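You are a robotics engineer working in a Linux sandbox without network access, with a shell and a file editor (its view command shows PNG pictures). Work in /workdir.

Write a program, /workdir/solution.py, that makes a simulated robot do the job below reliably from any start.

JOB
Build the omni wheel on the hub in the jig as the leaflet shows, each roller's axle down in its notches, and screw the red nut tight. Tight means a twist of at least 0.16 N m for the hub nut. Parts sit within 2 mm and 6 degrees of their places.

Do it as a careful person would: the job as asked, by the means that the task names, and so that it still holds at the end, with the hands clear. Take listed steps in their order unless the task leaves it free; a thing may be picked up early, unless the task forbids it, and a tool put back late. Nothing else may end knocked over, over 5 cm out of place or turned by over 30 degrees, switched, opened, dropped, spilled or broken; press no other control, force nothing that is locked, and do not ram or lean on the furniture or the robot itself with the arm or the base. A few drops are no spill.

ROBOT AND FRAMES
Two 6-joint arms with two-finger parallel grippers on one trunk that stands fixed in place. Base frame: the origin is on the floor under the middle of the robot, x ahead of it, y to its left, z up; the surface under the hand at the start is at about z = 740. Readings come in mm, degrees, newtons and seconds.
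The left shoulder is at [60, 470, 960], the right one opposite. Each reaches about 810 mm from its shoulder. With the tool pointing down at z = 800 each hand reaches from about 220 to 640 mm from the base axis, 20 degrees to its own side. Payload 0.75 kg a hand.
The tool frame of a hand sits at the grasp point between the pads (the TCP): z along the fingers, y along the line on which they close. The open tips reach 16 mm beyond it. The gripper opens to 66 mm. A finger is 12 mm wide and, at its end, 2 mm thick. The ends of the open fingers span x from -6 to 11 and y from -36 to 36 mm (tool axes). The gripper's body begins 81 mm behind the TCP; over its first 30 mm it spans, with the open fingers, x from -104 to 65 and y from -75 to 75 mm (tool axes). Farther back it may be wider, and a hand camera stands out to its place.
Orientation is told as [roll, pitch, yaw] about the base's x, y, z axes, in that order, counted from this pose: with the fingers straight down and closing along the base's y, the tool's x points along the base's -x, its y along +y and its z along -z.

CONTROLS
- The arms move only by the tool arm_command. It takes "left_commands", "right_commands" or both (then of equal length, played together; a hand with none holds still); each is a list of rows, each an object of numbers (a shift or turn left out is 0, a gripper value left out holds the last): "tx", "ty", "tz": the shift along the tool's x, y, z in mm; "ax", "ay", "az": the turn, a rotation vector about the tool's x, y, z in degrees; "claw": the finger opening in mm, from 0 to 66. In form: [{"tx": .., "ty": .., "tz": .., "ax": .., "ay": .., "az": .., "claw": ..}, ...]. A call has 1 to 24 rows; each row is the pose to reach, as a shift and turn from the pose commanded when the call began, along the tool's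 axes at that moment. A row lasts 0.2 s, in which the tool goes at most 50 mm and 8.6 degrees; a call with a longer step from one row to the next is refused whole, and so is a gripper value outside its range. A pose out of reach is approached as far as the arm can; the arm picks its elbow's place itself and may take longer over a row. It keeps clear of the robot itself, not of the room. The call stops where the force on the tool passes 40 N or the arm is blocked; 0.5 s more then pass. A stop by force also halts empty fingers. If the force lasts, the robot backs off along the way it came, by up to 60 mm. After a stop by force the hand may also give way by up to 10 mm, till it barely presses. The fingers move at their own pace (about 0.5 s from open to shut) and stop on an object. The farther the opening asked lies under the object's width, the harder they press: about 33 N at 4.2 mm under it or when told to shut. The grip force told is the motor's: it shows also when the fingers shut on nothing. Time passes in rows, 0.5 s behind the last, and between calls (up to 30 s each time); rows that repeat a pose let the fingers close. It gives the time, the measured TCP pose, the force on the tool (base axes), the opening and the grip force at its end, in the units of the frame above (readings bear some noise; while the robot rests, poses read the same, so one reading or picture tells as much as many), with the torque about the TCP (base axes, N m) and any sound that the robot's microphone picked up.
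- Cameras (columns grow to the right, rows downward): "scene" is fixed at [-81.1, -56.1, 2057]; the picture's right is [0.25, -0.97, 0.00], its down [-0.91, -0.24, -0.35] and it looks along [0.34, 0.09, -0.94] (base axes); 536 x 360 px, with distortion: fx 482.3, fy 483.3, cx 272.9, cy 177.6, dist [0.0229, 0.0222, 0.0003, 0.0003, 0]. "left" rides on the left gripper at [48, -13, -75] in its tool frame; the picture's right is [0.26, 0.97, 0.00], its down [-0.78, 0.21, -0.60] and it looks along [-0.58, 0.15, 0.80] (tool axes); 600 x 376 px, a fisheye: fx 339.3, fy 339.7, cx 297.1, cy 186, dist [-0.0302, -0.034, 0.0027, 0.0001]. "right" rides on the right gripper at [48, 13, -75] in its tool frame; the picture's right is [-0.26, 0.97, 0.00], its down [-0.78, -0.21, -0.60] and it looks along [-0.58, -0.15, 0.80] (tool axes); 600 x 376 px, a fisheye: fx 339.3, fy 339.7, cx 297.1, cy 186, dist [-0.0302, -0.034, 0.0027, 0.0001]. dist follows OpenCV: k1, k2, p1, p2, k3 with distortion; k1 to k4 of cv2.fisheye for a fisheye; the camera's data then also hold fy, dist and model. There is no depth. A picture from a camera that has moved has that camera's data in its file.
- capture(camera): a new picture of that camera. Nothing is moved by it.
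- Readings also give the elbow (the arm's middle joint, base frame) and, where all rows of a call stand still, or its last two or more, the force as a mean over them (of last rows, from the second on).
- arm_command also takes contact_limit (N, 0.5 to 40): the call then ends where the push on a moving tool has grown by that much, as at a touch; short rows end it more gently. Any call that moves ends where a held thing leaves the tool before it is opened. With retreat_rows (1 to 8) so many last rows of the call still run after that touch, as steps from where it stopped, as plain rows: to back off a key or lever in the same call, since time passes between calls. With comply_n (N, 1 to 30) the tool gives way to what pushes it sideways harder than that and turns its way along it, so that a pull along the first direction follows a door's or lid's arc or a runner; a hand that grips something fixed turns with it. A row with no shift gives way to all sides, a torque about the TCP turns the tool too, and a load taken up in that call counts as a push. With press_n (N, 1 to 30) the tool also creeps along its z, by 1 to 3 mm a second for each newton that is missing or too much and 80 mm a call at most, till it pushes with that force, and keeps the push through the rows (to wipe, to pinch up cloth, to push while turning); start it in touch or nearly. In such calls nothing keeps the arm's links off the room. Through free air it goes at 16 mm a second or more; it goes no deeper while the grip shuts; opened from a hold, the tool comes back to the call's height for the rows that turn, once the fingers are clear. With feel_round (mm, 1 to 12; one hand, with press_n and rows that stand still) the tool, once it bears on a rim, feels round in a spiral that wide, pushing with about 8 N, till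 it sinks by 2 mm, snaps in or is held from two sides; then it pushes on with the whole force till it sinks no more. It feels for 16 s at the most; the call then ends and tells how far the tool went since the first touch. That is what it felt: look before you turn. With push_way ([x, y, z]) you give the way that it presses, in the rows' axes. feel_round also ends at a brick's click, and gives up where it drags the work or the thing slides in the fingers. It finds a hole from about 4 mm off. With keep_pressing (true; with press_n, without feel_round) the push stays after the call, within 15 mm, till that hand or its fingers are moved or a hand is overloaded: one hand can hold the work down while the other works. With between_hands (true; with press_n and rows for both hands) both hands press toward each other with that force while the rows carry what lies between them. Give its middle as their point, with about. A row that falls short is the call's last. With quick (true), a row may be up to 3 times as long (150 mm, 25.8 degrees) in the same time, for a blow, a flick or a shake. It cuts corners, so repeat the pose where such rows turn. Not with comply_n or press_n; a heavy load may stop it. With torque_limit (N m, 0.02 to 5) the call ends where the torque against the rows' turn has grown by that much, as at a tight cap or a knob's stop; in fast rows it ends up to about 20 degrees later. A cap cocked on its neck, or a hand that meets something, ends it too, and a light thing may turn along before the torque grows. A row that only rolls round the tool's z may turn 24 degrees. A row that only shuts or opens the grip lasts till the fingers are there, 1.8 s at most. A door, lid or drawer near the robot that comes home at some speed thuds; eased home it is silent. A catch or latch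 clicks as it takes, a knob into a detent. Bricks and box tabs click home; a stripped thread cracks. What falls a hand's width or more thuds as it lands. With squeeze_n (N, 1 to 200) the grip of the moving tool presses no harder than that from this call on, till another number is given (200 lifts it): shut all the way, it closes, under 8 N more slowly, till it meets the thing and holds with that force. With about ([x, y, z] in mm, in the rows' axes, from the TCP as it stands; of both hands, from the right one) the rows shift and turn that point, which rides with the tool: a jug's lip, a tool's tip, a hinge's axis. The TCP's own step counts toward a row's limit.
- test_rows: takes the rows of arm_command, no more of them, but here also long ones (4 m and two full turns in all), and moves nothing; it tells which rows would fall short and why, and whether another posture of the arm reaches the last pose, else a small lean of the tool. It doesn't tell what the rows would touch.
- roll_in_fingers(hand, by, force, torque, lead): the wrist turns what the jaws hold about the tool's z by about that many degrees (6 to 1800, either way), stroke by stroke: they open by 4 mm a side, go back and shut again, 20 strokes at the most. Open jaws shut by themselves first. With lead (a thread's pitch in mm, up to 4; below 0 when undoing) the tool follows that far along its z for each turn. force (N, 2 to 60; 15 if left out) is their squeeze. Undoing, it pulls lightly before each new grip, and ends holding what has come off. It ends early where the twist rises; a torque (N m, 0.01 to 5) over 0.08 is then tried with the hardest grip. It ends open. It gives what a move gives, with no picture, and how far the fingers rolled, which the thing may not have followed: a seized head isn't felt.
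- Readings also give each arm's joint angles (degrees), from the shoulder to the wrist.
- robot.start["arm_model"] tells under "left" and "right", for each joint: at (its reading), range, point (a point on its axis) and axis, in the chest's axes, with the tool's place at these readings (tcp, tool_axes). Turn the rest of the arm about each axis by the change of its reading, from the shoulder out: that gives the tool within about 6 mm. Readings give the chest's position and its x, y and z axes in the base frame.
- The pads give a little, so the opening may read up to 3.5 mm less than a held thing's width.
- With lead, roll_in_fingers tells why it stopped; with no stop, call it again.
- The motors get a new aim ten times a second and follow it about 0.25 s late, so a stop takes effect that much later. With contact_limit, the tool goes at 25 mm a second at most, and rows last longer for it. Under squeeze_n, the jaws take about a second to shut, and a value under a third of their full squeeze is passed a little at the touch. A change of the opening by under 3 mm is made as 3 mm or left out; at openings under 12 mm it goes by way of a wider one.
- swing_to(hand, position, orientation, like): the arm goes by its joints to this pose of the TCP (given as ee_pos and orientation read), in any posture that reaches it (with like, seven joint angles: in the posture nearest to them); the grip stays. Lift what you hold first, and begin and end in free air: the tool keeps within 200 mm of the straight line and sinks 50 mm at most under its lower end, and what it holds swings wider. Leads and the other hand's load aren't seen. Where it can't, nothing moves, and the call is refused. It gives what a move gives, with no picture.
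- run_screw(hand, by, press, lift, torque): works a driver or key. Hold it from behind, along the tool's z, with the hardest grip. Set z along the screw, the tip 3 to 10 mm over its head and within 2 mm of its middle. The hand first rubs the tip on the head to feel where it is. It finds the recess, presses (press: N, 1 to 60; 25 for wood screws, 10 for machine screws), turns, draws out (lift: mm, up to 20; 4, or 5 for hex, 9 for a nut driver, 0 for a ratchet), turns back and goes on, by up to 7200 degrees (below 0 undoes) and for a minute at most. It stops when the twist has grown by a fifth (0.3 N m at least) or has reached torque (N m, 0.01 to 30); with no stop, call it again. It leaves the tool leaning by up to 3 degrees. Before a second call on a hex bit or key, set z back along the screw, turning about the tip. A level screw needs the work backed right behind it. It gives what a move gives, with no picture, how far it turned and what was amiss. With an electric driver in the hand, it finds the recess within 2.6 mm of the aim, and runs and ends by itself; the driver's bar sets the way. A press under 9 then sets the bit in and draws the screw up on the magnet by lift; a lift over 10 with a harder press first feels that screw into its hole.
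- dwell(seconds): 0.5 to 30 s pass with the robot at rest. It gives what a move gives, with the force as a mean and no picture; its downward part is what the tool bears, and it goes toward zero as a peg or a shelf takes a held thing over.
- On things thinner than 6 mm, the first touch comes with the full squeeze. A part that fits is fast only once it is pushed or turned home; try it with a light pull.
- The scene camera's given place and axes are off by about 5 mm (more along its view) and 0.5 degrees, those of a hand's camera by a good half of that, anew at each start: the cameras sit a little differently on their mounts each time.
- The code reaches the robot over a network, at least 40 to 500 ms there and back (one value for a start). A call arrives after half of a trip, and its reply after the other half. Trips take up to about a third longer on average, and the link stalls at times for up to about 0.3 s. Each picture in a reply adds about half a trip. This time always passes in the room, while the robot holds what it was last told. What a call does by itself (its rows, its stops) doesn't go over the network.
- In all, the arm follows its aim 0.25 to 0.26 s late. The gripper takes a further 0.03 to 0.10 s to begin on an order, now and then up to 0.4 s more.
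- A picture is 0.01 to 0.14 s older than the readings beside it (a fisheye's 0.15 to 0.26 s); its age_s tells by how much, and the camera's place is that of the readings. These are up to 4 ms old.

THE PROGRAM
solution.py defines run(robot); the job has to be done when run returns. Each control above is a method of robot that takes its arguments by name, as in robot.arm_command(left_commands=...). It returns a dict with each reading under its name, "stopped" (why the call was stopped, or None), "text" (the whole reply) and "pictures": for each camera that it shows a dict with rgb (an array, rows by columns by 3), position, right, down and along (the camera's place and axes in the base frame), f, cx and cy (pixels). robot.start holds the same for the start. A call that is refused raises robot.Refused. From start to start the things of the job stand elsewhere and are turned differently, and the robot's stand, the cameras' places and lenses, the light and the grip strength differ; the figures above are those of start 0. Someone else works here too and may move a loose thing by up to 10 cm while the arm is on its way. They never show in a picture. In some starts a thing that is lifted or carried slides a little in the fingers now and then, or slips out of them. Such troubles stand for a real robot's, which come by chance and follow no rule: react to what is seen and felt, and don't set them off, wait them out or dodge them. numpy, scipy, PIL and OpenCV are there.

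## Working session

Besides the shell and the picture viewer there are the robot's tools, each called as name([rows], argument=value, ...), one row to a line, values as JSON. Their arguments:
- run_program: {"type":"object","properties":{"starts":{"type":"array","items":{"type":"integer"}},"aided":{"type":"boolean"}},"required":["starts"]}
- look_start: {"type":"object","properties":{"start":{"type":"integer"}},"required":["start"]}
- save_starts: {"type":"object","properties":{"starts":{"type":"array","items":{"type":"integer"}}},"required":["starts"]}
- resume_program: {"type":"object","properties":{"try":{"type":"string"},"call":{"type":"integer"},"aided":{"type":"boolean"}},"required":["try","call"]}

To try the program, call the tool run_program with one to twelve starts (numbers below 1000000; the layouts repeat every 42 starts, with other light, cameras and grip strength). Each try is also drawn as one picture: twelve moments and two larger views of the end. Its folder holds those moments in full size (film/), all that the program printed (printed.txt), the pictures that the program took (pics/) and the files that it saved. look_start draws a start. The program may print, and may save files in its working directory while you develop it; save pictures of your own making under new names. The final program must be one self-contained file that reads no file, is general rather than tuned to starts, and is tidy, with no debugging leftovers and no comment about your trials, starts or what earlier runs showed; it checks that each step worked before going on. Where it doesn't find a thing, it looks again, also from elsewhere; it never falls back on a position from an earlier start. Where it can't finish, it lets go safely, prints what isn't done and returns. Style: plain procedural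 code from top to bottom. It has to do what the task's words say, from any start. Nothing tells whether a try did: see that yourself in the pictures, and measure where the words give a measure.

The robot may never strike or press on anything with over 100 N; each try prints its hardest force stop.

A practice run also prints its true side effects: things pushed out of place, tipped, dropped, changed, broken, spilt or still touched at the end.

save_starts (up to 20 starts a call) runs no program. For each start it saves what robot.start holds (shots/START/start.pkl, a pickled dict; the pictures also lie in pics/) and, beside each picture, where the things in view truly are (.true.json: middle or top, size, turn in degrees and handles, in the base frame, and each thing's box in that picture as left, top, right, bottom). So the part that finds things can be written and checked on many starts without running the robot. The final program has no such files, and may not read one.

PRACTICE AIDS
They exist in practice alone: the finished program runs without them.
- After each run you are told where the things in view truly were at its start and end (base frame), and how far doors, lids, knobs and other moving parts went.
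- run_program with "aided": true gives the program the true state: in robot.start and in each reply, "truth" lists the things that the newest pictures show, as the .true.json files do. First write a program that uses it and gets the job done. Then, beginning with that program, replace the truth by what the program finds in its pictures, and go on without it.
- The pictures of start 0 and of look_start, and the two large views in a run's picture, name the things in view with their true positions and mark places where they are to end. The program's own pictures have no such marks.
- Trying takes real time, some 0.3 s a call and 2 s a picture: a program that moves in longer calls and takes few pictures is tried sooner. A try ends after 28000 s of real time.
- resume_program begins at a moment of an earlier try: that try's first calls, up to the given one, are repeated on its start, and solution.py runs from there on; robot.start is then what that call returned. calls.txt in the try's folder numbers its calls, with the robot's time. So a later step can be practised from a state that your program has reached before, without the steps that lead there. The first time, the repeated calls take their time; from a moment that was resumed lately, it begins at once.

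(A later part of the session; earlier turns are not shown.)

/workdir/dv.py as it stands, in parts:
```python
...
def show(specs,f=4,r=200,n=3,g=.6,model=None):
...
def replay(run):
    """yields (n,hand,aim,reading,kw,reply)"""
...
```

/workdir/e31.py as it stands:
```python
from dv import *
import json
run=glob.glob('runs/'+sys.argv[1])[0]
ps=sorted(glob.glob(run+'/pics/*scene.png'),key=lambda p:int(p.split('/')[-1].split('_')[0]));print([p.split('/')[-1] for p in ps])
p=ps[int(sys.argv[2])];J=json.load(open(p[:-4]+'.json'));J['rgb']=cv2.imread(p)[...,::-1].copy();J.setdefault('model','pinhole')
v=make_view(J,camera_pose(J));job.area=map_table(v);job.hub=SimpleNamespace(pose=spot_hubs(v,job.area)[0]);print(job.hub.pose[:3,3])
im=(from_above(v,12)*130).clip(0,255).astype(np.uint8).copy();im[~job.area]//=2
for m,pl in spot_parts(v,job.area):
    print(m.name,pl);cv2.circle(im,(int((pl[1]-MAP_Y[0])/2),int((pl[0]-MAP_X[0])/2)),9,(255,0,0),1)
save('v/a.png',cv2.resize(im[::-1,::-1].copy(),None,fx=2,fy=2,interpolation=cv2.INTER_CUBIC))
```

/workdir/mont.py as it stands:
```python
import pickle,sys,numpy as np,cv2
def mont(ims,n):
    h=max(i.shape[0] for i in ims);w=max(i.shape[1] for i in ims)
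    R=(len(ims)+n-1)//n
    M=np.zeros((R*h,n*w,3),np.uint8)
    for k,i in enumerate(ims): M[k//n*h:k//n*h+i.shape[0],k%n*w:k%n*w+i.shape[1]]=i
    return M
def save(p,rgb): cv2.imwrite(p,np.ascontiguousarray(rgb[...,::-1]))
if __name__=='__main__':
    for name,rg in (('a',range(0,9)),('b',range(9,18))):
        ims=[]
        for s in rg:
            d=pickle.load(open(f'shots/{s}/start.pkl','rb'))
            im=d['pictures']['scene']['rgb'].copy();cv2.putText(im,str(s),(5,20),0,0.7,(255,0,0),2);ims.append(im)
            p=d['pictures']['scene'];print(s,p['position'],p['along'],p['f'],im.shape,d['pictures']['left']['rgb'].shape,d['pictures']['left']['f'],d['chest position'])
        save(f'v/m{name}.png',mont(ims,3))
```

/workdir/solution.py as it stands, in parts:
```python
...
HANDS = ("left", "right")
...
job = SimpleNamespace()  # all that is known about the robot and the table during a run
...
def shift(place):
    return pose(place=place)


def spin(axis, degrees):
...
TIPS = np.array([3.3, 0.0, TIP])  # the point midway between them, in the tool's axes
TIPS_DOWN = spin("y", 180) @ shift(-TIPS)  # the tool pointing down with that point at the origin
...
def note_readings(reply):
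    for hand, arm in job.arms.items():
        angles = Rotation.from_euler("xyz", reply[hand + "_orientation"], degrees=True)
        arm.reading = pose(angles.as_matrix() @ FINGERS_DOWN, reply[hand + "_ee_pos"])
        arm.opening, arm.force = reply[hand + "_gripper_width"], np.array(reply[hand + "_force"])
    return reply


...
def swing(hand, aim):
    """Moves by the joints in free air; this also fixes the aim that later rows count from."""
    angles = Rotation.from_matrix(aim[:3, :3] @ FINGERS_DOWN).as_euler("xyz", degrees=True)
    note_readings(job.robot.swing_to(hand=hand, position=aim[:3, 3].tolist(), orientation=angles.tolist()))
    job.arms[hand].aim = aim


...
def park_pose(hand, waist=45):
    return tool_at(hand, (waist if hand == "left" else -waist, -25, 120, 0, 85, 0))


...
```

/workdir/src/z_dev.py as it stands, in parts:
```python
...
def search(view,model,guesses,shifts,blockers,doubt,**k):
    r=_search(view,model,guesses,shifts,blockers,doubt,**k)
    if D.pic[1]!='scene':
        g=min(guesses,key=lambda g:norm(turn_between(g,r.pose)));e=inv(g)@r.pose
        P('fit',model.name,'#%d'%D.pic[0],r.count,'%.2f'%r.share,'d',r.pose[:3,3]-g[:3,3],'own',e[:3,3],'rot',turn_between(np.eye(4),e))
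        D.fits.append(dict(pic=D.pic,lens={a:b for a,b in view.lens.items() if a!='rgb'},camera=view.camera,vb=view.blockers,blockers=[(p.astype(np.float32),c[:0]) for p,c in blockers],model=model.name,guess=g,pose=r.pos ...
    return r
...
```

run_program(starts=[13,5,7,8,26,29], aided=true)

```text
start 13: the program ran to its end; ended at 1372 s after 949 calls; force stops 0; side effects: none; picture: runs/029_start13/film.png
truly, at the start (base frame, mm): notched plate middle [439.0, -192.0, 747.0], turned 169.0 degrees; star plate middle [599.0, -180.0, 748.0], turned 177.0 degrees; rubber roller middle [501.0, 359.0, 752.0], turned 164.0 degrees; rubber roller middle [581.0, -10.0, 752.0], turned -114.0 degrees; rubber roller middle [632.0, 174.0, 752.0], turned -171.0 degrees; rubber roller middle [351.0, 303.0, 752.0], turned 172.0 degrees; rubber roller middle [426.0, 9.0, 752.0], turned 116.0 degrees; rubber roller middle [446.0, 126.0, 752.0], turned 49.0 degrees; rubber roller middle [571.0, 222.0, 761.0], turned 93.0 degrees; rubber roller middle [644.0, 54.0, 752.0], turned 166.0 degrees; hub nut middle [419.0, 365.0, 747.0], turned -169.0 degrees; wheel hub middle [540.0, 80.0, 782.0], turned -90.0 degrees; parts board middle [530.0, 255.0, 746.0], turned -90.0 degrees; red lead middle [493.0, -365.0, 743.0]
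truly, at the end (base frame, mm): notched plate middle [540.0, 80.0, 779.0], turned 0.0 degrees; star plate middle [540.0, 81.0, 795.0], turned -179.0 degrees; rubber roller middle [490.0, 80.0, 784.0], turned -180.0 degrees; rubber roller middle [541.0, 31.0, 784.0], turned 90.0 degrees; rubber roller middle [504.0, 115.0, 784.0], turned 135.0 degrees; rubber roller middle [590.0, 82.0, 784.0], turned 0.0 degrees; rubber roller middle [540.0, 130.0, 784.0], turned 90.0 degrees; rubber roller middle [505.0, 46.0, 784.0], turned 45.0 degrees; rubber roller middle [576.0, 46.0, 784.0], turned -45.0 degrees; rubber roller middle [575.0, 115.0, 784.0], turned 45.0 degrees; hub nut middle [540.0, 80.0, 812.0], turned 145.0 degrees; black lead middle [488.0, -470.0, 743.0]
ck 1 call 18 t 45
ck 2 call 138 t 242
ck 3 call 227 t 374
ck 4 call 278 t 424
ck 5 call 312 t 460
ck 6 call 348 t 497
ck 7 call 392 t 538
ck 8 call 431 t 586
ck 9 call 469 t 637
ck 10 call 534 t 733
ck 11 call 636 t 879
ck 12 call 947 t 1364
ck 13 call 949 t 1372

start 5: the program ran to its end; ended at 1138 s after 785 calls; force stops 0; side effects: none; picture: runs/029_start5/film.png
truly, at the start (base frame, mm): notched plate middle [395.0, -292.0, 747.0], turned 60.0 degrees; star plate middle [572.0, -269.0, 748.0], turned -179.0 degrees; rubber roller middle [534.0, -129.0, 752.0], turned 87.0 degrees; rubber roller middle [412.0, -146.0, 752.0], turned 158.0 degrees; rubber roller middle [564.0, 99.0, 761.0], turned 125.0 degrees; rubber roller middle [411.0, -45.0, 752.0], turned 84.0 degrees; rubber roller middle [383.0, 264.0, 752.0], turned -150.0 degrees; rubber roller middle [323.0, 144.0, 752.0], turned -159.0 degrees; rubber roller middle [505.0, 73.0, 761.0], turned 15.0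 degrees; rubber roller middle [686.0, 262.0, 752.0], turned -85.0 degrees; hub nut middle [305.0, -131.0, 747.0], turned -70.0 degrees; wheel hub middle [490.0, -20.0, 782.0], turned -90.0 degrees; parts board middle [494.0, 128.0, 746.0], turned -81.0 degrees
truly, at the end (base frame, mm): notched plate middle [490.0, -20.0, 779.0], turned -2.0 degrees; star plate middle [490.0, -20.0, 795.0], turned 178.0 degrees; rubber roller middle [488.0, -69.0, 784.0], turned 88.0 degrees; rubber roller middle [454.0, -54.0, 784.0], turned 43.0 degrees; rubber roller middle [491.0, 30.0, 784.0], turned 88.0 degrees; rubber roller middle [526.0, 15.0, 784.0], turned 43.0 degrees; rubber roller middle [456.0, 17.0, 784.0], turned 133.0 degrees; rubber roller middle [440.0, -17.0, 784.0], turned 178.0 degrees; rubber roller middle [540.0, -22.0, 784.0], turned -2.0 degrees; rubber roller middle [523.0, -57.0, 784.0], turned 133.0 degrees; hub nut middle [490.0, -20.0, 812.0], turned -103.0 degrees; black lead middle [438.0, -570.0, 743.0]; red lead middle [443.0, -465.0, 743.0]
ck 1 call 18 t 46
ck 2 call 61 t 102
ck 3 call 97 t 139
ck 4 call 154 t 205
ck 5 call 199 t 254
ck 6 call 247 t 312
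ck 7 call 288 t 370
ck 8 call 327 t 411
ck 9 call 371 t 458
ck 10 call 458 t 614
ck 11 call 497 t 661
ck 12 call 783 t 1130
ck 13 call 785 t 1138

start 7: the program ran to its end; ended at 1139 s after 808 calls; force stops 0; side effects: none; picture: runs/029_start7/film.png
truly, at the start (base frame, mm): notched plate middle [397.0, -198.0, 747.0], turned 0.0 degrees; star plate middle [554.0, -240.0, 748.0], turned 30.0 degrees; rubber roller middle [649.0, 222.0, 752.0], turned -50.0 degrees; rubber roller middle [287.0, 82.0, 752.0], turned 171.0 degrees; rubber roller middle [518.0, 192.0, 761.0], turned 170.0 degrees; rubber roller middle [625.0, 68.0, 752.0], turned -151.0 degrees; rubber roller middle [650.0, 309.0, 752.0], turned -42.0 degrees; rubber roller middle [520.0, 318.0, 752.0], turned 126.0 degrees; rubber roller middle [371.0, 192.0, 761.0], turned 40.0 degrees; rubber roller middle [457.0, 108.0, 752.0], turned -63.0 degrees; hub nut middle [361.0, 57.0, 747.0], turned -21.0 degrees; wheel hub middle [490.0, 30.0, 782.0], turned -90.0 degrees; parts board middle [480.0, 205.0, 746.0], turned -90.0 degrees
truly, at the end (base frame, mm): notched plate middle [490.0, 30.0, 779.0], turned 90.0 degrees; star plate middle [490.0, 30.0, 795.0], turned 90.0 degrees; rubber roller middle [540.0, 29.0, 784.0], turned -180.0 degrees; rubber roller middle [525.0, -5.0, 784.0], turned 135.0 degrees; rubber roller middle [525.0, 65.0, 784.0], turned -135.0 degrees; rubber roller middle [490.0, -19.0, 784.0], turned -90.0 degrees; rubber roller middle [440.0, 29.0, 784.0], turned 180.0 degrees; rubber roller middle [491.0, 80.0, 784.0], turned 90.0 degrees; rubber roller middle [454.0, -4.0, 784.0], turned -135.0 degrees; rubber roller middle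 [454.0, 65.0, 784.0], turned 135.0 degrees; hub nut middle [490.0, 30.0, 812.0], turned 56.0 degrees; black lead middle [438.0, -520.0, 743.0]; red lead middle [443.0, -415.0, 743.0]
ck 1 call 18 t 47
ck 2 call 65 t 120
ck 3 call 104 t 175
ck 4 call 143 t 224
ck 5 call 181 t 276
ck 6 call 216 t 315
ck 7 call 251 t 352
ck 8 call 309 t 409
ck 9 call 418 t 556
ck 10 call 481 t 611
ck 11 call 528 t 665
ck 12 call 806 t 1130
ck 13 call 808 t 1139

start 8: the program ran to its end; ended at 518 s after 400 calls; force stops 0; side effects: none; picture: runs/029_start8/film.png
truly, at the start (base frame, mm): notched plate middle [287.0, -245.0, 747.0], turned 32.0 degrees; star plate middle [489.0, -96.0, 748.0], turned -155.0 degrees; rubber roller middle [366.0, 195.0, 761.0], turned 24.0 degrees; rubber roller middle [530.0, 160.0, 752.0], turned 175.0 degrees; rubber roller middle [461.0, 244.0, 761.0], turned -73.0 degrees; rubber roller middle [362.0, 364.0, 752.0], turned 84.0 degrees; rubber roller middle [297.0, 102.0, 752.0], turned 143.0 degrees; rubber roller middle [209.0, 95.0, 752.0], turned 153.0 degrees; rubber roller middle [543.0, 218.0, 752.0], turned 6.0 degrees; rubber roller middle [448.0, 361.0, 752.0], turned 54.0 degrees; hub nut middle [467.0, 109.0, 747.0], turned -173.0 degrees; wheel hub middle [390.0, 80.0, 782.0], turned -90.0 degrees; parts board middle [364.0, 239.0, 746.0], turned -88.0 degrees; red plug middle [436.0, -341.0, 746.0], turned -90.0 degrees; red lead middle [343.0, -365.0, 743.0]; leaflet middle [689.0, 152.0, 873.0], turned -88.0 degrees
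truly, at the end (base frame, mm): notched plate middle [390.0, 80.0, 779.0], turned -178.0 degrees; star plate middle [489.0, -96.0, 748.0], turned -155.0 degrees; rubber roller middle [356.0, 43.0, 784.0], turned 47.0 degrees; rubber roller middle [354.0, 114.0, 784.0], turned 137.0 degrees; rubber roller middle [392.0, 30.0, 784.0], turned -88.0 degrees; rubber roller middle [426.0, 45.0, 784.0], turned -43.0 degrees; rubber roller middle [341.0, 78.0, 784.0], turned -178.0 degrees; rubber roller middle [209.0, 95.0, 752.0], turned 153.0 degrees; rubber roller middle [388.0, 130.0, 784.0], turned 91.0 degrees; rubber roller middle [440.0, 81.0, 784.0], turned 2.0 degrees; hub nut middle [467.0, 109.0, 747.0], turned -173.0 degrees; red lead middle [343.0, -365.0, 743.0]; red plug middle [436.0, -341.0, 746.0], turned -90.0 degrees; wheel hub middle [390.0, 80.0, 782.0], turned -90.0 degrees; red plug middle [436.0, -389.0, 746.0], turned -90.0 degrees; black lead middle [338.0, -470.0, 743.0]
ck 1 call 18 t 47
ck 2 call 64 t 108
ck 3 call 106 t 161
ck 4 call 142 t 202
ck 5 call 180 t 241
ck 6 call 216 t 278
ck 7 call 258 t 322
ck 8 call 309 t 369
ck 9 call 358 t 412
ms[hand].reading, 12), False))
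    ~~~~~^^^^^^^^^^^^^^^^^^^^^^^^^^^^^^^^^^^^^^^^^^^^^^^^^^^^^^^^^^^^^^^^^^^^^^^^^^^
  File "solution.py", line 681, in swing
    note_readings(job.robot.swing_to(hand=hand, position=aim[:3, 3].tolist(), orientation=angles.tolist()))
                  ~~~~~~~~~~~~~~~~~~^^^^^^^^^^^^^^^^^^^^^^^^^^^^^^^^^^^^^^^^^^^^^^^^^^^^^^^^^^^^^^^^^^^^^^
  File "solution.py", line 1685, in f
    r=getattr(s.r,k)(**kw);D.t=r.get('time_s',D.t)
           ~~~~~~~~~~~~^^
Refused: it found no way there; nothing moved

start 26: the program ran to its end; ended at 1012 s after 787 calls; force stops 0; side effects: none; picture: runs/029_start26/film.png
truly, at the start (base frame, mm): notched plate middle [393.0, -334.0, 747.0], turned 146.0 degrees; star plate middle [565.0, -216.0, 748.0], turned -89.0 degrees; rubber roller middle [384.0, -43.0, 752.0], turned 33.0 degrees; rubber roller middle [551.0, -114.0, 752.0], turned -80.0 degrees; rubber roller middle [309.0, 179.0, 752.0], turned -147.0 degrees; rubber roller middle [425.0, 268.0, 752.0], turned 8.0 degrees; rubber roller middle [574.0, 286.0, 752.0], turned -49.0 degrees; rubber roller middle [385.0, 146.0, 761.0], turned -11.0 degrees; rubber roller middle [338.0, 43.0, 752.0], turned 128.0 degrees; rubber roller middle [602.0, -1.0, 752.0], turned 29.0 degrees; hub nut middle [306.0, 107.0, 747.0], turned 105.0 degrees; parts board middle [480.0, 155.0, 746.0], turned -90.0 degrees; wheel hub middle [490.0, -20.0, 782.0], turned -90.0 degrees; leaflet middle [774.0, 55.0, 873.0], turned -85.0 degrees; red lead middle [443.0, -465.0, 743.0]
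truly, at the end (base frame, mm): notched plate middle [490.0, -20.0, 779.0], turned 88.0 degrees; star plate middle [490.0, -20.0, 795.0], turned -92.0 degrees; rubber roller middle [487.0, -70.0, 784.0], turned -92.0 degrees; rubber roller middle [523.0, -57.0, 784.0], turned -47.0 degrees; rubber roller middle [539.0, -23.0, 784.0], turned -2.0 degrees; rubber roller middle [491.0, 30.0, 784.0], turned 88.0 degrees; rubber roller middle [456.0, 17.0, 784.0], turned 133.0 degrees; rubber roller middle [440.0, -17.0, 784.0], turned -2.0 degrees; rubber roller middle [526.0, 14.0, 784.0], turned -137.0 degrees; rubber roller middle [453.0, -53.0, 784.0], turned -137.0 degrees; hub nut middle [490.0, -20.0, 812.0], turned 117.0 degrees; black lead middle [438.0, -570.0, 743.0]; red lead middle [443.0, -465.0, 743.0]
ck 1 call 18 t 44
ck 2 call 85 t 128
ck 3 call 130 t 182
ck 4 call 167 t 226
ck 5 call 210 t 274
ck 6 call 243 t 308
ck 7 call 284 t 356
ck 8 call 344 t 406
ck 9 call 383 t 442
ck 10 call 452 t 527
ck 11 call 494 t 572
ck 12 call 785 t 1004
ck 13 call 787 t 1012

start 29: the program ran to its end; ended at 1153 s after 720 calls; force stops 0; side effects: none; picture: runs/029_start29/film.png
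truly, at the start (base frame, mm): notched plate middle [375.0, -128.0, 747.0], turned -159.0 degrees; star plate middle [553.0, -125.0, 748.0], turned -4.0 degrees; rubber roller middle [372.0, 347.0, 752.0], turned -32.0 degrees; rubber roller middle [295.0, 183.0, 752.0], turned 6.0 degrees; rubber roller middle [450.0, 214.0, 761.0], turned -144.0 degrees; rubber roller middle [517.0, -15.0, 752.0], turned 168.0 degrees; rubber roller middle [539.0, 363.0, 752.0], turned 134.0 degrees; rubber roller middle [313.0, 310.0, 752.0], turned -134.0 degrees; rubber roller middle [618.0, 170.0, 761.0], turned 72.0 degrees; hub nut middle [625.0, 95.0, 747.0], turned 164.0 degrees; wheel hub middle [490.0, 80.0, 782.0], turned -90.0 degrees; parts board middle [510.0, 219.0, 746.0], turned -98.0 degrees; red lead middle [443.0, -365.0, 743.0]; red plug middle [536.0, -341.0, 746.0], turned -90.0 degrees; leaflet middle [766.0, 67.0, 873.0], turned -90.0 degrees
truly, at the end (base frame, mm): notched plate middle [490.0, 80.0, 779.0], turned 178.0 degrees; star plate middle [490.0, 80.0, 795.0], turned -2.0 degrees; rubber roller middle [492.0, 130.0, 784.0], turned -92.0 degrees; rubber roller middle [527.0, 113.0, 784.0], turned 43.0 degrees; rubber roller middle [524.0, 44.0, 784.0], turned 133.0 degrees; rubber roller middle [487.0, 30.0, 784.0], turned 88.0 degrees; rubber roller middle [457.0, 117.0, 784.0], turned 133.0 degrees; rubber roller middle [440.0, 82.0, 784.0], turned 177.0 degrees; rubber roller middle [540.0, 77.0, 784.0], turned -2.0 degrees; rubber roller middle [453.0, 46.0, 784.0], turned 43.0 degrees; hub nut middle [490.0, 80.0, 812.0], turned -118.0 degrees; black lead middle [438.0, -470.0, 743.0]; red lead middle [443.0, -365.0, 743.0]
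ck 1 call 18 t 49
ck 2 call 67 t 133
ck 3 call 104 t 179
ck 4 call 145 t 229
ck 5 call 182 t 284
ck 6 call 219 t 340
ck 7 call 267 t 399
ck 8 call 301 t 442
ck 9 call 342 t 494
ck 10 call 380 t 539
ck 11 call 457 t 670
ck 12 call 718 t 1143
ck 13 call 720 t 1152
```

```bash
cd /workdir; python3 rep.py '029*'; grep -v nudge runs/029_start8/log.txt | awk '$1>=356' | grep -v "fit roller\|^ *File\|^    " | cut -c1-260; grep -A12 Traceback runs/029_start8/log.txt | grep " in "; tail -40 runs/029_start8/log.txt | grep " in "
```

```text
029_start13 |1 18:fetch_from 39:put_down 66:put_down 67:!!the held thing left the tool [] 83:put_down |2 143:take-F 145:examine-F 183:seat_roller-F 183:put_down |3 |4 |5 |6 |7 |8 |9 486:put_down |10 559:put_down 616:plate_is_down-F 616:press_plat |11 |12 |13 strokes 22
029_start26 |1 18:fetch_from 34:put_down |2 |3 |4 |5 |6 |7 |8 378:short4.3 |9 399:seat_roller-F 399:put_down |10 |11 |12 |13 strokes 22
029_start29 |1 18:fetch_from |2 |3 |4 |5 |6 |7 |8 |9 |10 405:put_down |11 689:!!None [] |12 |13 strokes 16
029_start5 |1 18:fetch_from |2 |3 |4 |5 |6 |7 |8 331:take-F |9 377:examine-F 383:examine-F 401:put_down |10 |11 |12 |13 strokes 22
029_start7 |1 18:fetch_from |2 |3 |4 |5 |6 |7 |8 353:hover-F 353:seat_roller-F 353:put_down 370:take-F 372:examine-F |9 450:short6.5 |10 |11 |12 |13 strokes 21
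029_start8 |1 18:fetch_from |2 |3 |4 |5 |6 |7 |8 |9 359:!!the arm was blocked (hand on the robot's body) [] 363:take-F 366:!!None [] 367:take-F 371:!!None [] 373:examine-F 380:!!None [] 381:take-F 383:examine-F 391:take-F 394:!!None [] 395:take-F 399:!!None [] strokes 0
 356   410   set_claw left 42.0 -> None
 357   412   move_straight left [ 0.  0. 32.] -> True
 358   412   fit notched plate #358 455 0.85 d [-0.5 -0.3  0.2] own [-0.4 -0.3  0.2] rot [-0.8  0.5 -0. ]
 358   412  check_roller left . roller[364.  60. 783.] <[364.4  60.2 783.3] y-136.4 t0.1> -> True
 358   412 -> True
 358   412 === checkpoint 9
 358   412 locate roller
 358   412  examine roller[212. 110. 752.] 50
 359   415   !! arm_command stopped in row 11 (left hand): the arm was blocked (hand on the robot's body); the commanded pose is now the measured one []
 360   416   travel left <[214.9 122.6 816. ] y90.2 t10.0> err [ 5.  -1.9  5.2] [ 0.  -0.1  0.1] j [-64.  30. 103.  -9.  42.  29.] False
 361   416  -> True
 361   416 -> roller[217. 112. 752.]
 361   416 plan_move roller[217. 112. 752.] [.] -> plan(left 0.5 w24 <[436.7 129.2 783.4] y43.6 t0.1>)
 361   416 take roller[217. 112. 752.] plan(left 0.5 w24 <[436.7 129.2 783.4] y43.6 t0.1>)
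 362   420  travel left <[223.8 107.7 798.7] y60.8 t10.7> err [-1.1  1.  -0.9] [ 0.3  0.1 -0.1] j [-63.  42.  89. -11.  58.  60.] True
 363   420 -> False
 363   420 locate roller
 363   420  examine roller[217. 112. 752.] 50
 364   422   travel left <[219.7 124.2 816. ] y90.2 t10.0> err [ 2.  -2.8  1.8] [-0.4 -0.1 -0. ] j [-63.  30. 103. -10.  41.  30.] True
 365   422  -> True
 365   422 -> roller[217. 112. 752.]
 365   422 plan_move roller[217. 112. 752.] [.] -> plan(left 0.5 w24 <[436.7 129.2 783.4] y43.6 t0.1>)
 365   422 take roller[217. 112. 752.] plan(left 0.5 w24 <[436.7 129.2 783.4] y43.6 t0.1>)
 366   426  !! arm_command None []
 367   427  travel left <[221.  110.4 799.2] y60.2 t7.4> err [0.7 5.1 7.1] [-2.  -1.  12.6] j [-63.  35.  98. -10.  47.  48.] False
 367   427 -> False
 367   427 locate roller
 367   427  examine roller[ 208. -176.  752.] 50
 369   435   travel left <[ 185.6  602.1 1008.5] y-138.1 t2.3> err [0.5 0.8 1.9] [ 0.2 -0.1 -0.1] j [ 45. -25. 120.   0.  85.   0.] True
 371   444   !! arm_command None []
 372   444   travel right <[ 207.2 -183.2  816.9] y-120.1 t5.0> err [ 20.4 -12.6   7.9] [-0.5 -0.2 -4.2] j [ 59.  17. 122.   3.  36.  -4.] False
 373   444  -> False
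 373   444  survey
 375   454   travel right <[ 193.4 -579.5 1006.9] y130.1 t1.6> err [ 1.1 -0.9  2.9] [-0.3 -0.3  0.1] j [-45. -25. 119.   0.  85.  -0.] True
 376   454  examine roller[212. 110. 752.] 75
 378   464   travel left <[216.  131.8 839.8] y90.2 t10.0> err [ 0.6  1.2 -0.4] [0.3 0.3 0.3] j [-63.  26. 105.  -9.  45.  29.] True
 379   464  -> True
 379   464 -> roller[217. 111. 752.]
 379   464 plan_move roller[217. 111. 752.] [.] -> plan(left 0.5 w24 <[436.7 129.2 783.4] y43.6 t0.1>)
 379   464 take roller[217. 111. 752.] plan(left 0.5 w24 <[436.7 129.2 783.4] y43.6 t0.1>)
 380   467  !! arm_command None []
 381   468  travel left <[220.5 109.9 799.2] y59.5 t7.2> err [-0.5 10.  15.6] [-1.6 -0.9 12.9] j [-63.  34.  98.  -9.  48.  47.] False
 381   468 -> False
 381   468 locate roller
 381   468  examine roller[208. -78. 752.] 50
 382   471   travel left <[224.6 -60.8 812.8] y60.9 t20.0> err [ 0.2  2.7 -3.7] [ 0.7  0.1 -0.1] j [-67.  59.  53. -20.  63.  58.] True
 383   471  -> False
 383   471  survey
 385   481   travel left <[ 185.6  602.1 1008.5] y-138.1 t2.3> err [1.1 0.6 2. ] [ 0.1 -0.3  0. ] j [ 45. -25. 120.  -0.  85.   0.] True
 386   481  examine roller[212. 110. 752.] 75
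 388   491   travel left <[216.  131.8 839.8] y90.2 t10.0> err [ 0.9  2.1 -0.3] [0.5 0.  0.2] j [-63.  26. 105.  -9.  45.  29.] True
 389   491  -> True
 389   491 -> roller[216. 112. 752.]
 389   491 plan_move roller[216. 112. 752.] [.] -> plan(left 0.5 w24 <[436.7 129.2 783.4] y43.6 t0.1>)
 389   491 take roller[216. 112. 752.] plan(left 0.5 w24 <[436.7 129.2 783.4] y43.6 t0.1>)
 390   494  travel left <[223.4 107.1 798.7] y60.2 t10.9> err [-1.4  1.7 -0.9] [ 0.4  0.1 -0.2] j [-63.  42.  88. -11.  59.  60.] True
 391   494 -> False
 391   494 locate roller
 391   494  examine roller[216. 112. 752.] 50
 392   497   travel left <[219.2 124.2 816. ] y90.2 t10.0> err [ 2.  -2.9  2.6] [-0.5 -0.4  0.2] j [-64.  30. 103.  -9.  41.  30.] True
 393   497  -> True
 393   497 -> roller[217. 110. 752.]
 393   497 plan_move roller[217. 110. 752.] [.] -> plan(left 0.6 w24 <[436.7 129.2 783.4] y43.6 t0.1>)
 393   497 take roller[217. 110. 752.] plan(left 0.6 w24 <[436.7 129.2 783.4] y43.6 t0.1>)
 394   500  !! arm_command None []
 395   501  travel left <[221.1 109.2 799.3] y61.5 t7.6> err [1.3 0.9 3.9] [-0.  -0.1  0.4] j [-63.  38.  94. -10.  51.  58.] False
 395   501 -> False
 395   501 locate roller
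 395   501  examine roller[ 208. -122.  752.] 50
 397   510   travel left <[ 185.6  602.1 1008.5] y-138.1 t2.3> err [-0.5  0.7  1.8] [ 0.1 -0.3  0. ] j [ 45. -25. 120.  -0.  85.   0.] True
 399   518   !! arm_command None []
 400   518 Traceback (most recent call last):
Refused: it found no way there; nothing moved
  File "solution.py", line 1747, in dev_run
  File "solution.py", line 1767, in body
  File "solution.py", line 1613, in mount_roller
  File "solution.py", line 1456, in bring
  File "solution.py", line 1709, in g
  File "solution.py", line 1709, in g
  File "solution.py", line 1205, in locate
  File "solution.py", line 1709, in g
  File "solution.py", line 1164, in examine
  File "solution.py", line 1077, in go_and_look
  File "solution.py", line 1729, in travel
  File "solution.py", line 769, in travel
  File "solution.py", line 720, in follow
    return send(hand, [with_sag(hand, *step) for step in zip(joints[1:], rising)], claw, **options)
  File "solution.py", line 710, in send
  File "solution.py", line 687, in stay
  File "solution.py", line 681, in swing
  File "solution.py", line 1685, in f
```

```bash
cd /workdir && cat > e35.py <<'EOF'
from dv import *
for r,ns in (('029_start8',(359,366,371,380,394,399)),('029_start29',(689,))):
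    for n,h,aim,rd,kw,rep in replay(r):
        if n in ns:
            print(n,h,'aim',aim[:3,3],'rd',rd[:3,3],'x',rd[:3,0],'z',rd[:3,2],'F',rep[h+'_force']);print('   ',[l for l in rep['text'].split('\n') if not l.startswith(('left_','right_','time','chest','pict'))])
EOF
python3 e35.py; ls runs/029_start8/film | head -20; grep -v nudge runs/029_start8/log.txt | awk '$1>=362 && $1<=363' | cut -c1-200
```

```text
359 left aim [210.97 106.71 822.63] rd [214.1 108.8 824.2] x [-0.06  0.99 -0.13] z [-0.05 -0.13 -0.99] F [-0.2, 4.3, -0.8]
    ["left joints allow a turn about the tool's z of: [140.0, -200.0]", 'stops so far: 1', "stopped in row 11 (left hand): the arm was blocked (hand on the robot's body); the commanded pose is now the measured one"]
366 left aim [217.13  94.43 803.76] rd [216.  103.3 807.5] x [ 0.24  0.97 -0.09] z [-0.11 -0.06 -0.99] F [-5.5, 8.0, 1.5]
    ["left hand out of reach, approached as far as the arm can: row 4 (row 4: the arm would meet the robot's body; short by 5.0 mm and 7.0 degrees)", "left joints allow a turn about the tool's z of: [120.0, -220.0]", 'stops so far: 1']
371 right aim [ 195.5  -189.8   824.34] rd [ 213.8 -206.   829.5] x [-0.49 -0.87 -0.1 ] z [ 0.02  0.1  -1.  ] F [0.0, -1.8, 4.9]
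    ["right hand out of reach, approached as far as the arm can: row 9 (row 9: the arm would meet the robot's body; short by 6.0 mm and 1.0 degrees)", "right joints allow a turn about the tool's z of: [120.0, 0.0]", 'stops so far: 1']
380 left aim [216.57  93.96 804.11] rd [214.3 107.8 816.1] x [ 0.25  0.97 -0.08] z [-0.11 -0.05 -0.99] F [-3.0, 7.8, 2.1]
    ["left hand out of reach, approached as far as the arm can: row 4 (row 4: the arm would meet the robot's body; short by 10.0 mm and 7.0 degrees)", "left joints allow a turn about the tool's z of: [120.0, -220.0]", 'stops so far: 1']
394 left aim [217.25  93.26 801.77] rd [216.7  97.7 802.2] x [ 0.42  0.9  -0.08] z [-0.14 -0.02 -0.99] F [-4.7, 8.0, 2.1]
    ["left hand out of reach, approached as far as the arm can: row 7 (row 7: the arm would meet the robot's body; short by 4.0 mm and 0.0 degrees)", "left joints allow a turn about the tool's z of: [110.0, -230.0]", 'stops so far: 1']
399 right aim [ 199.24 -141.27  823.9 ] rd [ 210.7 -155.6  826.8] x [ 0.03 -0.98 -0.18] z [-0.03  0.18 -0.98] F [-2.8, -7.3, 3.3]
    ["right hand out of reach, approached as far as the arm can: row 10 (row 10: the arm would meet the robot's body; short by 19.0 mm and 3.0 degrees)", "right joints allow a turn about the tool's z of: [0.0, -130.0]", 'stops so far: 1']
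689 left aim [492.9   79.58 829.84] rd [488.9  80.1 823.3] x [ 0.75  0.64 -0.17] z [-0.15 -0.09 -0.98] F [13.3, -10.7, 1.8]
    ['left hand out of reach, approached as far as the arm can: row 1 (row 1: the arm is stretched; short by 0.0 mm and 3.0 degrees)', "left joints allow a turn about the tool's z of: [70.0, -270.0]"]
00_0s.png
01_18s.png
02_48s.png
03_76s.png
04_99s.png
05_129s.png
06_185s.png
07_231s.png
08_293s.png
09_362s.png
10_481s.png
11_518s.png
 362   420  travel left <[223.8 107.7 798.7] y60.8 t10.7> err [-1.1  1.  -0.9] [ 0.3  0.1 -0.1] j [-63.  42.  89. -11.  58.  60.] True
 363   420  fit roller #363 33 0.53 d [ 3.2  4.6 14.4] own [ 2.  -5.7 14.2] rot [-1.   0.  -1.6]
 363   420  fit roller #363 33 0.53 d [ 5.1  5.  12.5] own [ 0.5 -7.2 12.4] rot [-0.2 -0.   0.8]
 363   420  fit roller #363 32 0.52 d [2.7 1.9 4.3] own [-0.6 -3.2  4.4] rot [-0.2 -0.   1. ]
 363   420  fit roller #363 29 0.47 d [1.3 1.  2.3] own [-0.1 -1.6  2.3] rot [-0.2 -0.  -0.1]
 363   420  fit roller #363 27 0.42 d [ 4.   0.6 -4.5] own [-3.4  3.1 -3.9] rot [-0.4 -0.   1.3]
 363   420  fit roller #363 26 0.41 d [  1.7  -2.3 -12.3] own [ -1.    2.9 -12.2] rot [-0.7 -0.   1.2]
 363   420  fit roller #363 24 0.38 d [2.1 2.2 4.5] own [-2.2  0.5  5. ] rot [-1.  -0.   0.7]
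 363   420  fit roller #363 33 0.53 d [ 5.1  5.  12.5] own [ 0.5 -7.2 12.4] rot [-0.2 -0.   0.8]
 363   420  fit roller #363 32 0.52 d [2.7 1.9 4.3] own [-0.6 -3.2  4.4] rot [-0.2 -0.   1. ]
 363   420  fit roller #363 29 0.47 d [1.3 1.  2.3] own [-0.1 -1.6  2.3] rot [-0.2 -0.  -0.1]
 363   420  fit roller #363 27 0.42 d [ 4.   0.6 -4.5] own [-3.4  3.1 -3.9] rot [-0.4 -0.   1.3]
 363   420  fit roller #363 26 0.41 d [  1.7  -2.3 -12.3] own [ -1.    2.9 -12.2] rot [-0.7 -0.   1.2]
 363   420  fit roller #363 24 0.38 d [2.1 2.2 4.5] own [-2.2  0.5  5. ] rot [-1.  -0.   0.7]
 363   420 -> False
 363   420 locate roller
 363   420  examine roller[217. 112. 752.] 50
```

View /workdir/runs/029_start8/film.png

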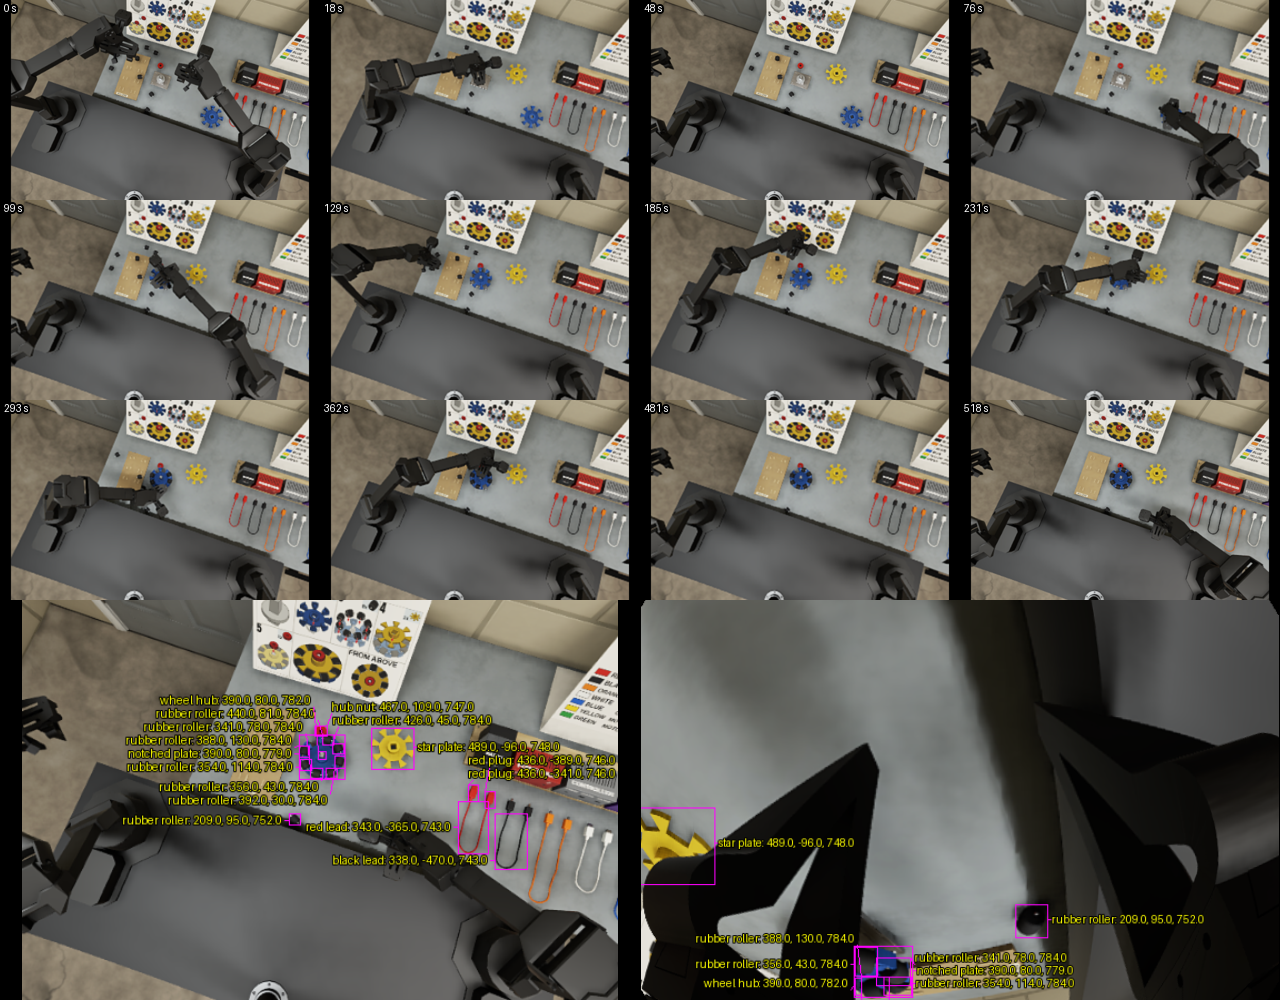

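```bash
cd /workdir && cat > x3.py <<'EOF'
def run(robot):
    job.robot=robot;job.arms={h:SimpleNamespace(turn=np.eye(3),offset=np.zeros(3),sway=0,parked=True,held=None) for h in HANDS}
    note_readings(robot.start)
    swing('right',park_pose('right'))
    swing('left',shift((330,150,1000))@TIPS_DOWN@shift(TIPS))
    arm=job.arms['left'];out=open('probe.txt','w')
    def rows(ps):
        R=[]
        for p in ps:
            c=inv(arm.aim)@p;R.append(dict(zip(("tx","ty","tz","ax","ay","az"),np.r_[c[:3,3],Rotation.from_matrix(c[:3,:3]).as_rotvec(degrees=True)].tolist())))
        return R
    for y in (0,100,200,300):
        for z in (760,800,840,880,920,960):
            for yaw,lean in ((0,0),(-90,0),(-170,0),(-45,0),(0,25),(-90,25)):
                R=spin('y',lean)@spin('z',yaw)@spin('y',180)
                try: t=robot.test_rows(left_commands=rows([shift((300,y,z))@R,shift((40,y,z))@R]))['text']
                except robot.Refused as e: t=str(e)
                print(y,z,yaw,lean,t.replace('\n',' | ')[:400],file=out,flush=True)
EOF
cat src/[a-y]_*.py x3.py > solution.py
```

```text
(no output)
```

run_program(starts=[8], aided=true)

```text
start 8: the program ran to its end; ended at 17 s after 146 calls; force stops 0; side effects: none; picture: runs/030_start8/film.png
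truly, at the start (base frame, mm): notched plate middle [287.0, -245.0, 747.0], turned 32.0 degrees; star plate middle [489.0, -96.0, 748.0], turned -155.0 degrees; rubber roller middle [366.0, 195.0, 761.0], turned 24.0 degrees; rubber roller middle [530.0, 160.0, 752.0], turned 175.0 degrees; rubber roller middle [461.0, 244.0, 761.0], turned -73.0 degrees; rubber roller middle [362.0, 364.0, 752.0], turned 84.0 degrees; rubber roller middle [297.0, 102.0, 752.0], turned 143.0 degrees; rubber roller middle [209.0, 95.0, 752.0], turned 153.0 degrees; rubber roller middle [543.0, 218.0, 752.0], turned 6.0 degrees; rubber roller middle [448.0, 361.0, 752.0], turned 54.0 degrees; hub nut middle [467.0, 109.0, 747.0], turned -173.0 degrees; wheel hub middle [390.0, 80.0, 782.0], turned -90.0 degrees; parts board middle [364.0, 239.0, 746.0], turned -88.0 degrees; red plug middle [436.0, -341.0, 746.0], turned -90.0 degrees; red lead middle [343.0, -365.0, 743.0]; leaflet middle [689.0, 152.0, 873.0], turned -88.0 degrees
truly, at the end (base frame, mm): notched plate middle [287.0, -245.0, 747.0], turned 32.0 degrees; star plate middle [489.0, -96.0, 748.0], turned -155.0 degrees; rubber roller middle [366.0, 195.0, 761.0], turned 24.0 degrees; rubber roller middle [530.0, 160.0, 752.0], turned 175.0 degrees; rubber roller middle [461.0, 244.0, 761.0], turned -73.0 degrees; rubber roller middle [362.0, 364.0, 752.0], turned 84.0 degrees; rubber roller middle [297.0, 102.0, 752.0], turned 143.0 degrees; rubber roller middle [209.0, 95.0, 752.0], turned 153.0 degrees; rubber roller middle [543.0, 218.0, 752.0], turned 6.0 degrees; rubber roller middle [448.0, 361.0, 752.0], turned 54.0 degrees; hub nut middle [467.0, 109.0, 747.0], turned -173.0 degrees; wheel hub middle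 [390.0, 80.0, 782.0], turned -90.0 degrees; parts board middle [364.0, 239.0, 746.0], turned -88.0 degrees; black lead middle [338.0, -470.0, 743.0]; black plug middle [437.0, -494.0, 746.0], turned -90.0 degrees; red lead middle [343.0, -365.0, 743.0]
```

```bash
cd /workdir && head -3 runs/030_start8/probe.txt; python3 - <<'EOF'
import re,collections
T=collections.defaultdict(list)
for l in open('runs/030_start8/probe.txt'):
    y,z,yaw,lean=l.split()[:4]
    m=re.search(r'row 2: ([^;]*); short by ([\d.]+) mm and ([\d.]+)',l)
    T[(y,z)].append(('%4.0f%s'%(40+float(m[2]),'' if 'body' in m[1] else '?')+('!' if 'row 1:' in l else '')) if m else '  - ')
for k,v in T.items(): print(k,*v)
EOF
```

```text
0 760 0 0 left hand would fall short: row 2 (row 2: the arm would meet the robot's body; short by 197.0 mm and 0.0 degrees; no clear posture reaches the last pose from here)
0 760 -90 0 left hand would fall short: row 2 (row 2: the arm would meet the robot's body; short by 214.0 mm and 0.0 degrees; no clear posture reaches the last pose from here)
0 760 -170 0 left hand would fall short: row 2 (row 2: the arm would meet the robot's body; short by 176.0 mm and 0.0 degrees; no clear posture reaches the last pose from here)
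('0', '760')  237  254  216  241  188  215
('0', '800')  197  235  209  232  194  217
('0', '840')  190  217  191  214  194  156
('0', '880')   -    -    -    -    -    - 
('0', '920')   -    -    -    -    -    - 
('0', '960')   -    -    -    -    -    - 
('100', '760')  238  254  216  241  187  215
('100', '800')  197  235  209  232  194  217
('100', '840')  189  217  191  214  195  156
('100', '880')   -    -    -    -    -    - 
('100', '920')   -    -    -    -    -    - 
('100', '960')   -    -    -    -    -    - 
('200', '760')  238  254  216  241  187  215
('200', '800')  197  235  209  232  194  217
('200', '840')  189  217  191  214  195  156
('200', '880')   -    -    -    -    -    - 
('200', '920')   -    -    -    -    -    - 
('200', '960')   -    -    -    -    -    - 
('300', '760')  237  254  216  241  188  215
('300', '800')  197  235  209  232  194  217
('300', '840')  190  217  191  214  194  156
('300', '880')   -    -    -    -    -    - 
('300', '920')   -    -    -    -    -    - 
('300', '960')   -    -    -    -    -    - 
```

```bash
cd /workdir && python3 e31.py 029_start8 2 | tail -12 && cp v/a.png v/b.png && python3 -c "
from dv import *
show([('029_start8',k) for k in (361,363,391)],f=2,r=200,n=3,g=.45)
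a=cv2.imread('v/a.png');b=cv2.imread('v/b.png')[330:,:1200]
cv2.imwrite('v/a.png',np.vstack([b,a]))
"
```

```text
nut [ 450. -372.  740.]
roller [372. 378. 752.]
roller [474. 262. 761.]
roller [542. 176. 752.]
roller [554. 234. 752.]
roller [308. 116. 752.]
roller [458. 376. 752.]
roller [378. 212. 761.]
roller [212. 110. 752.]
roller [ 208. -176.  752.]
roller [208. -76. 752.]
roller [ 208. -124.  752.]
```

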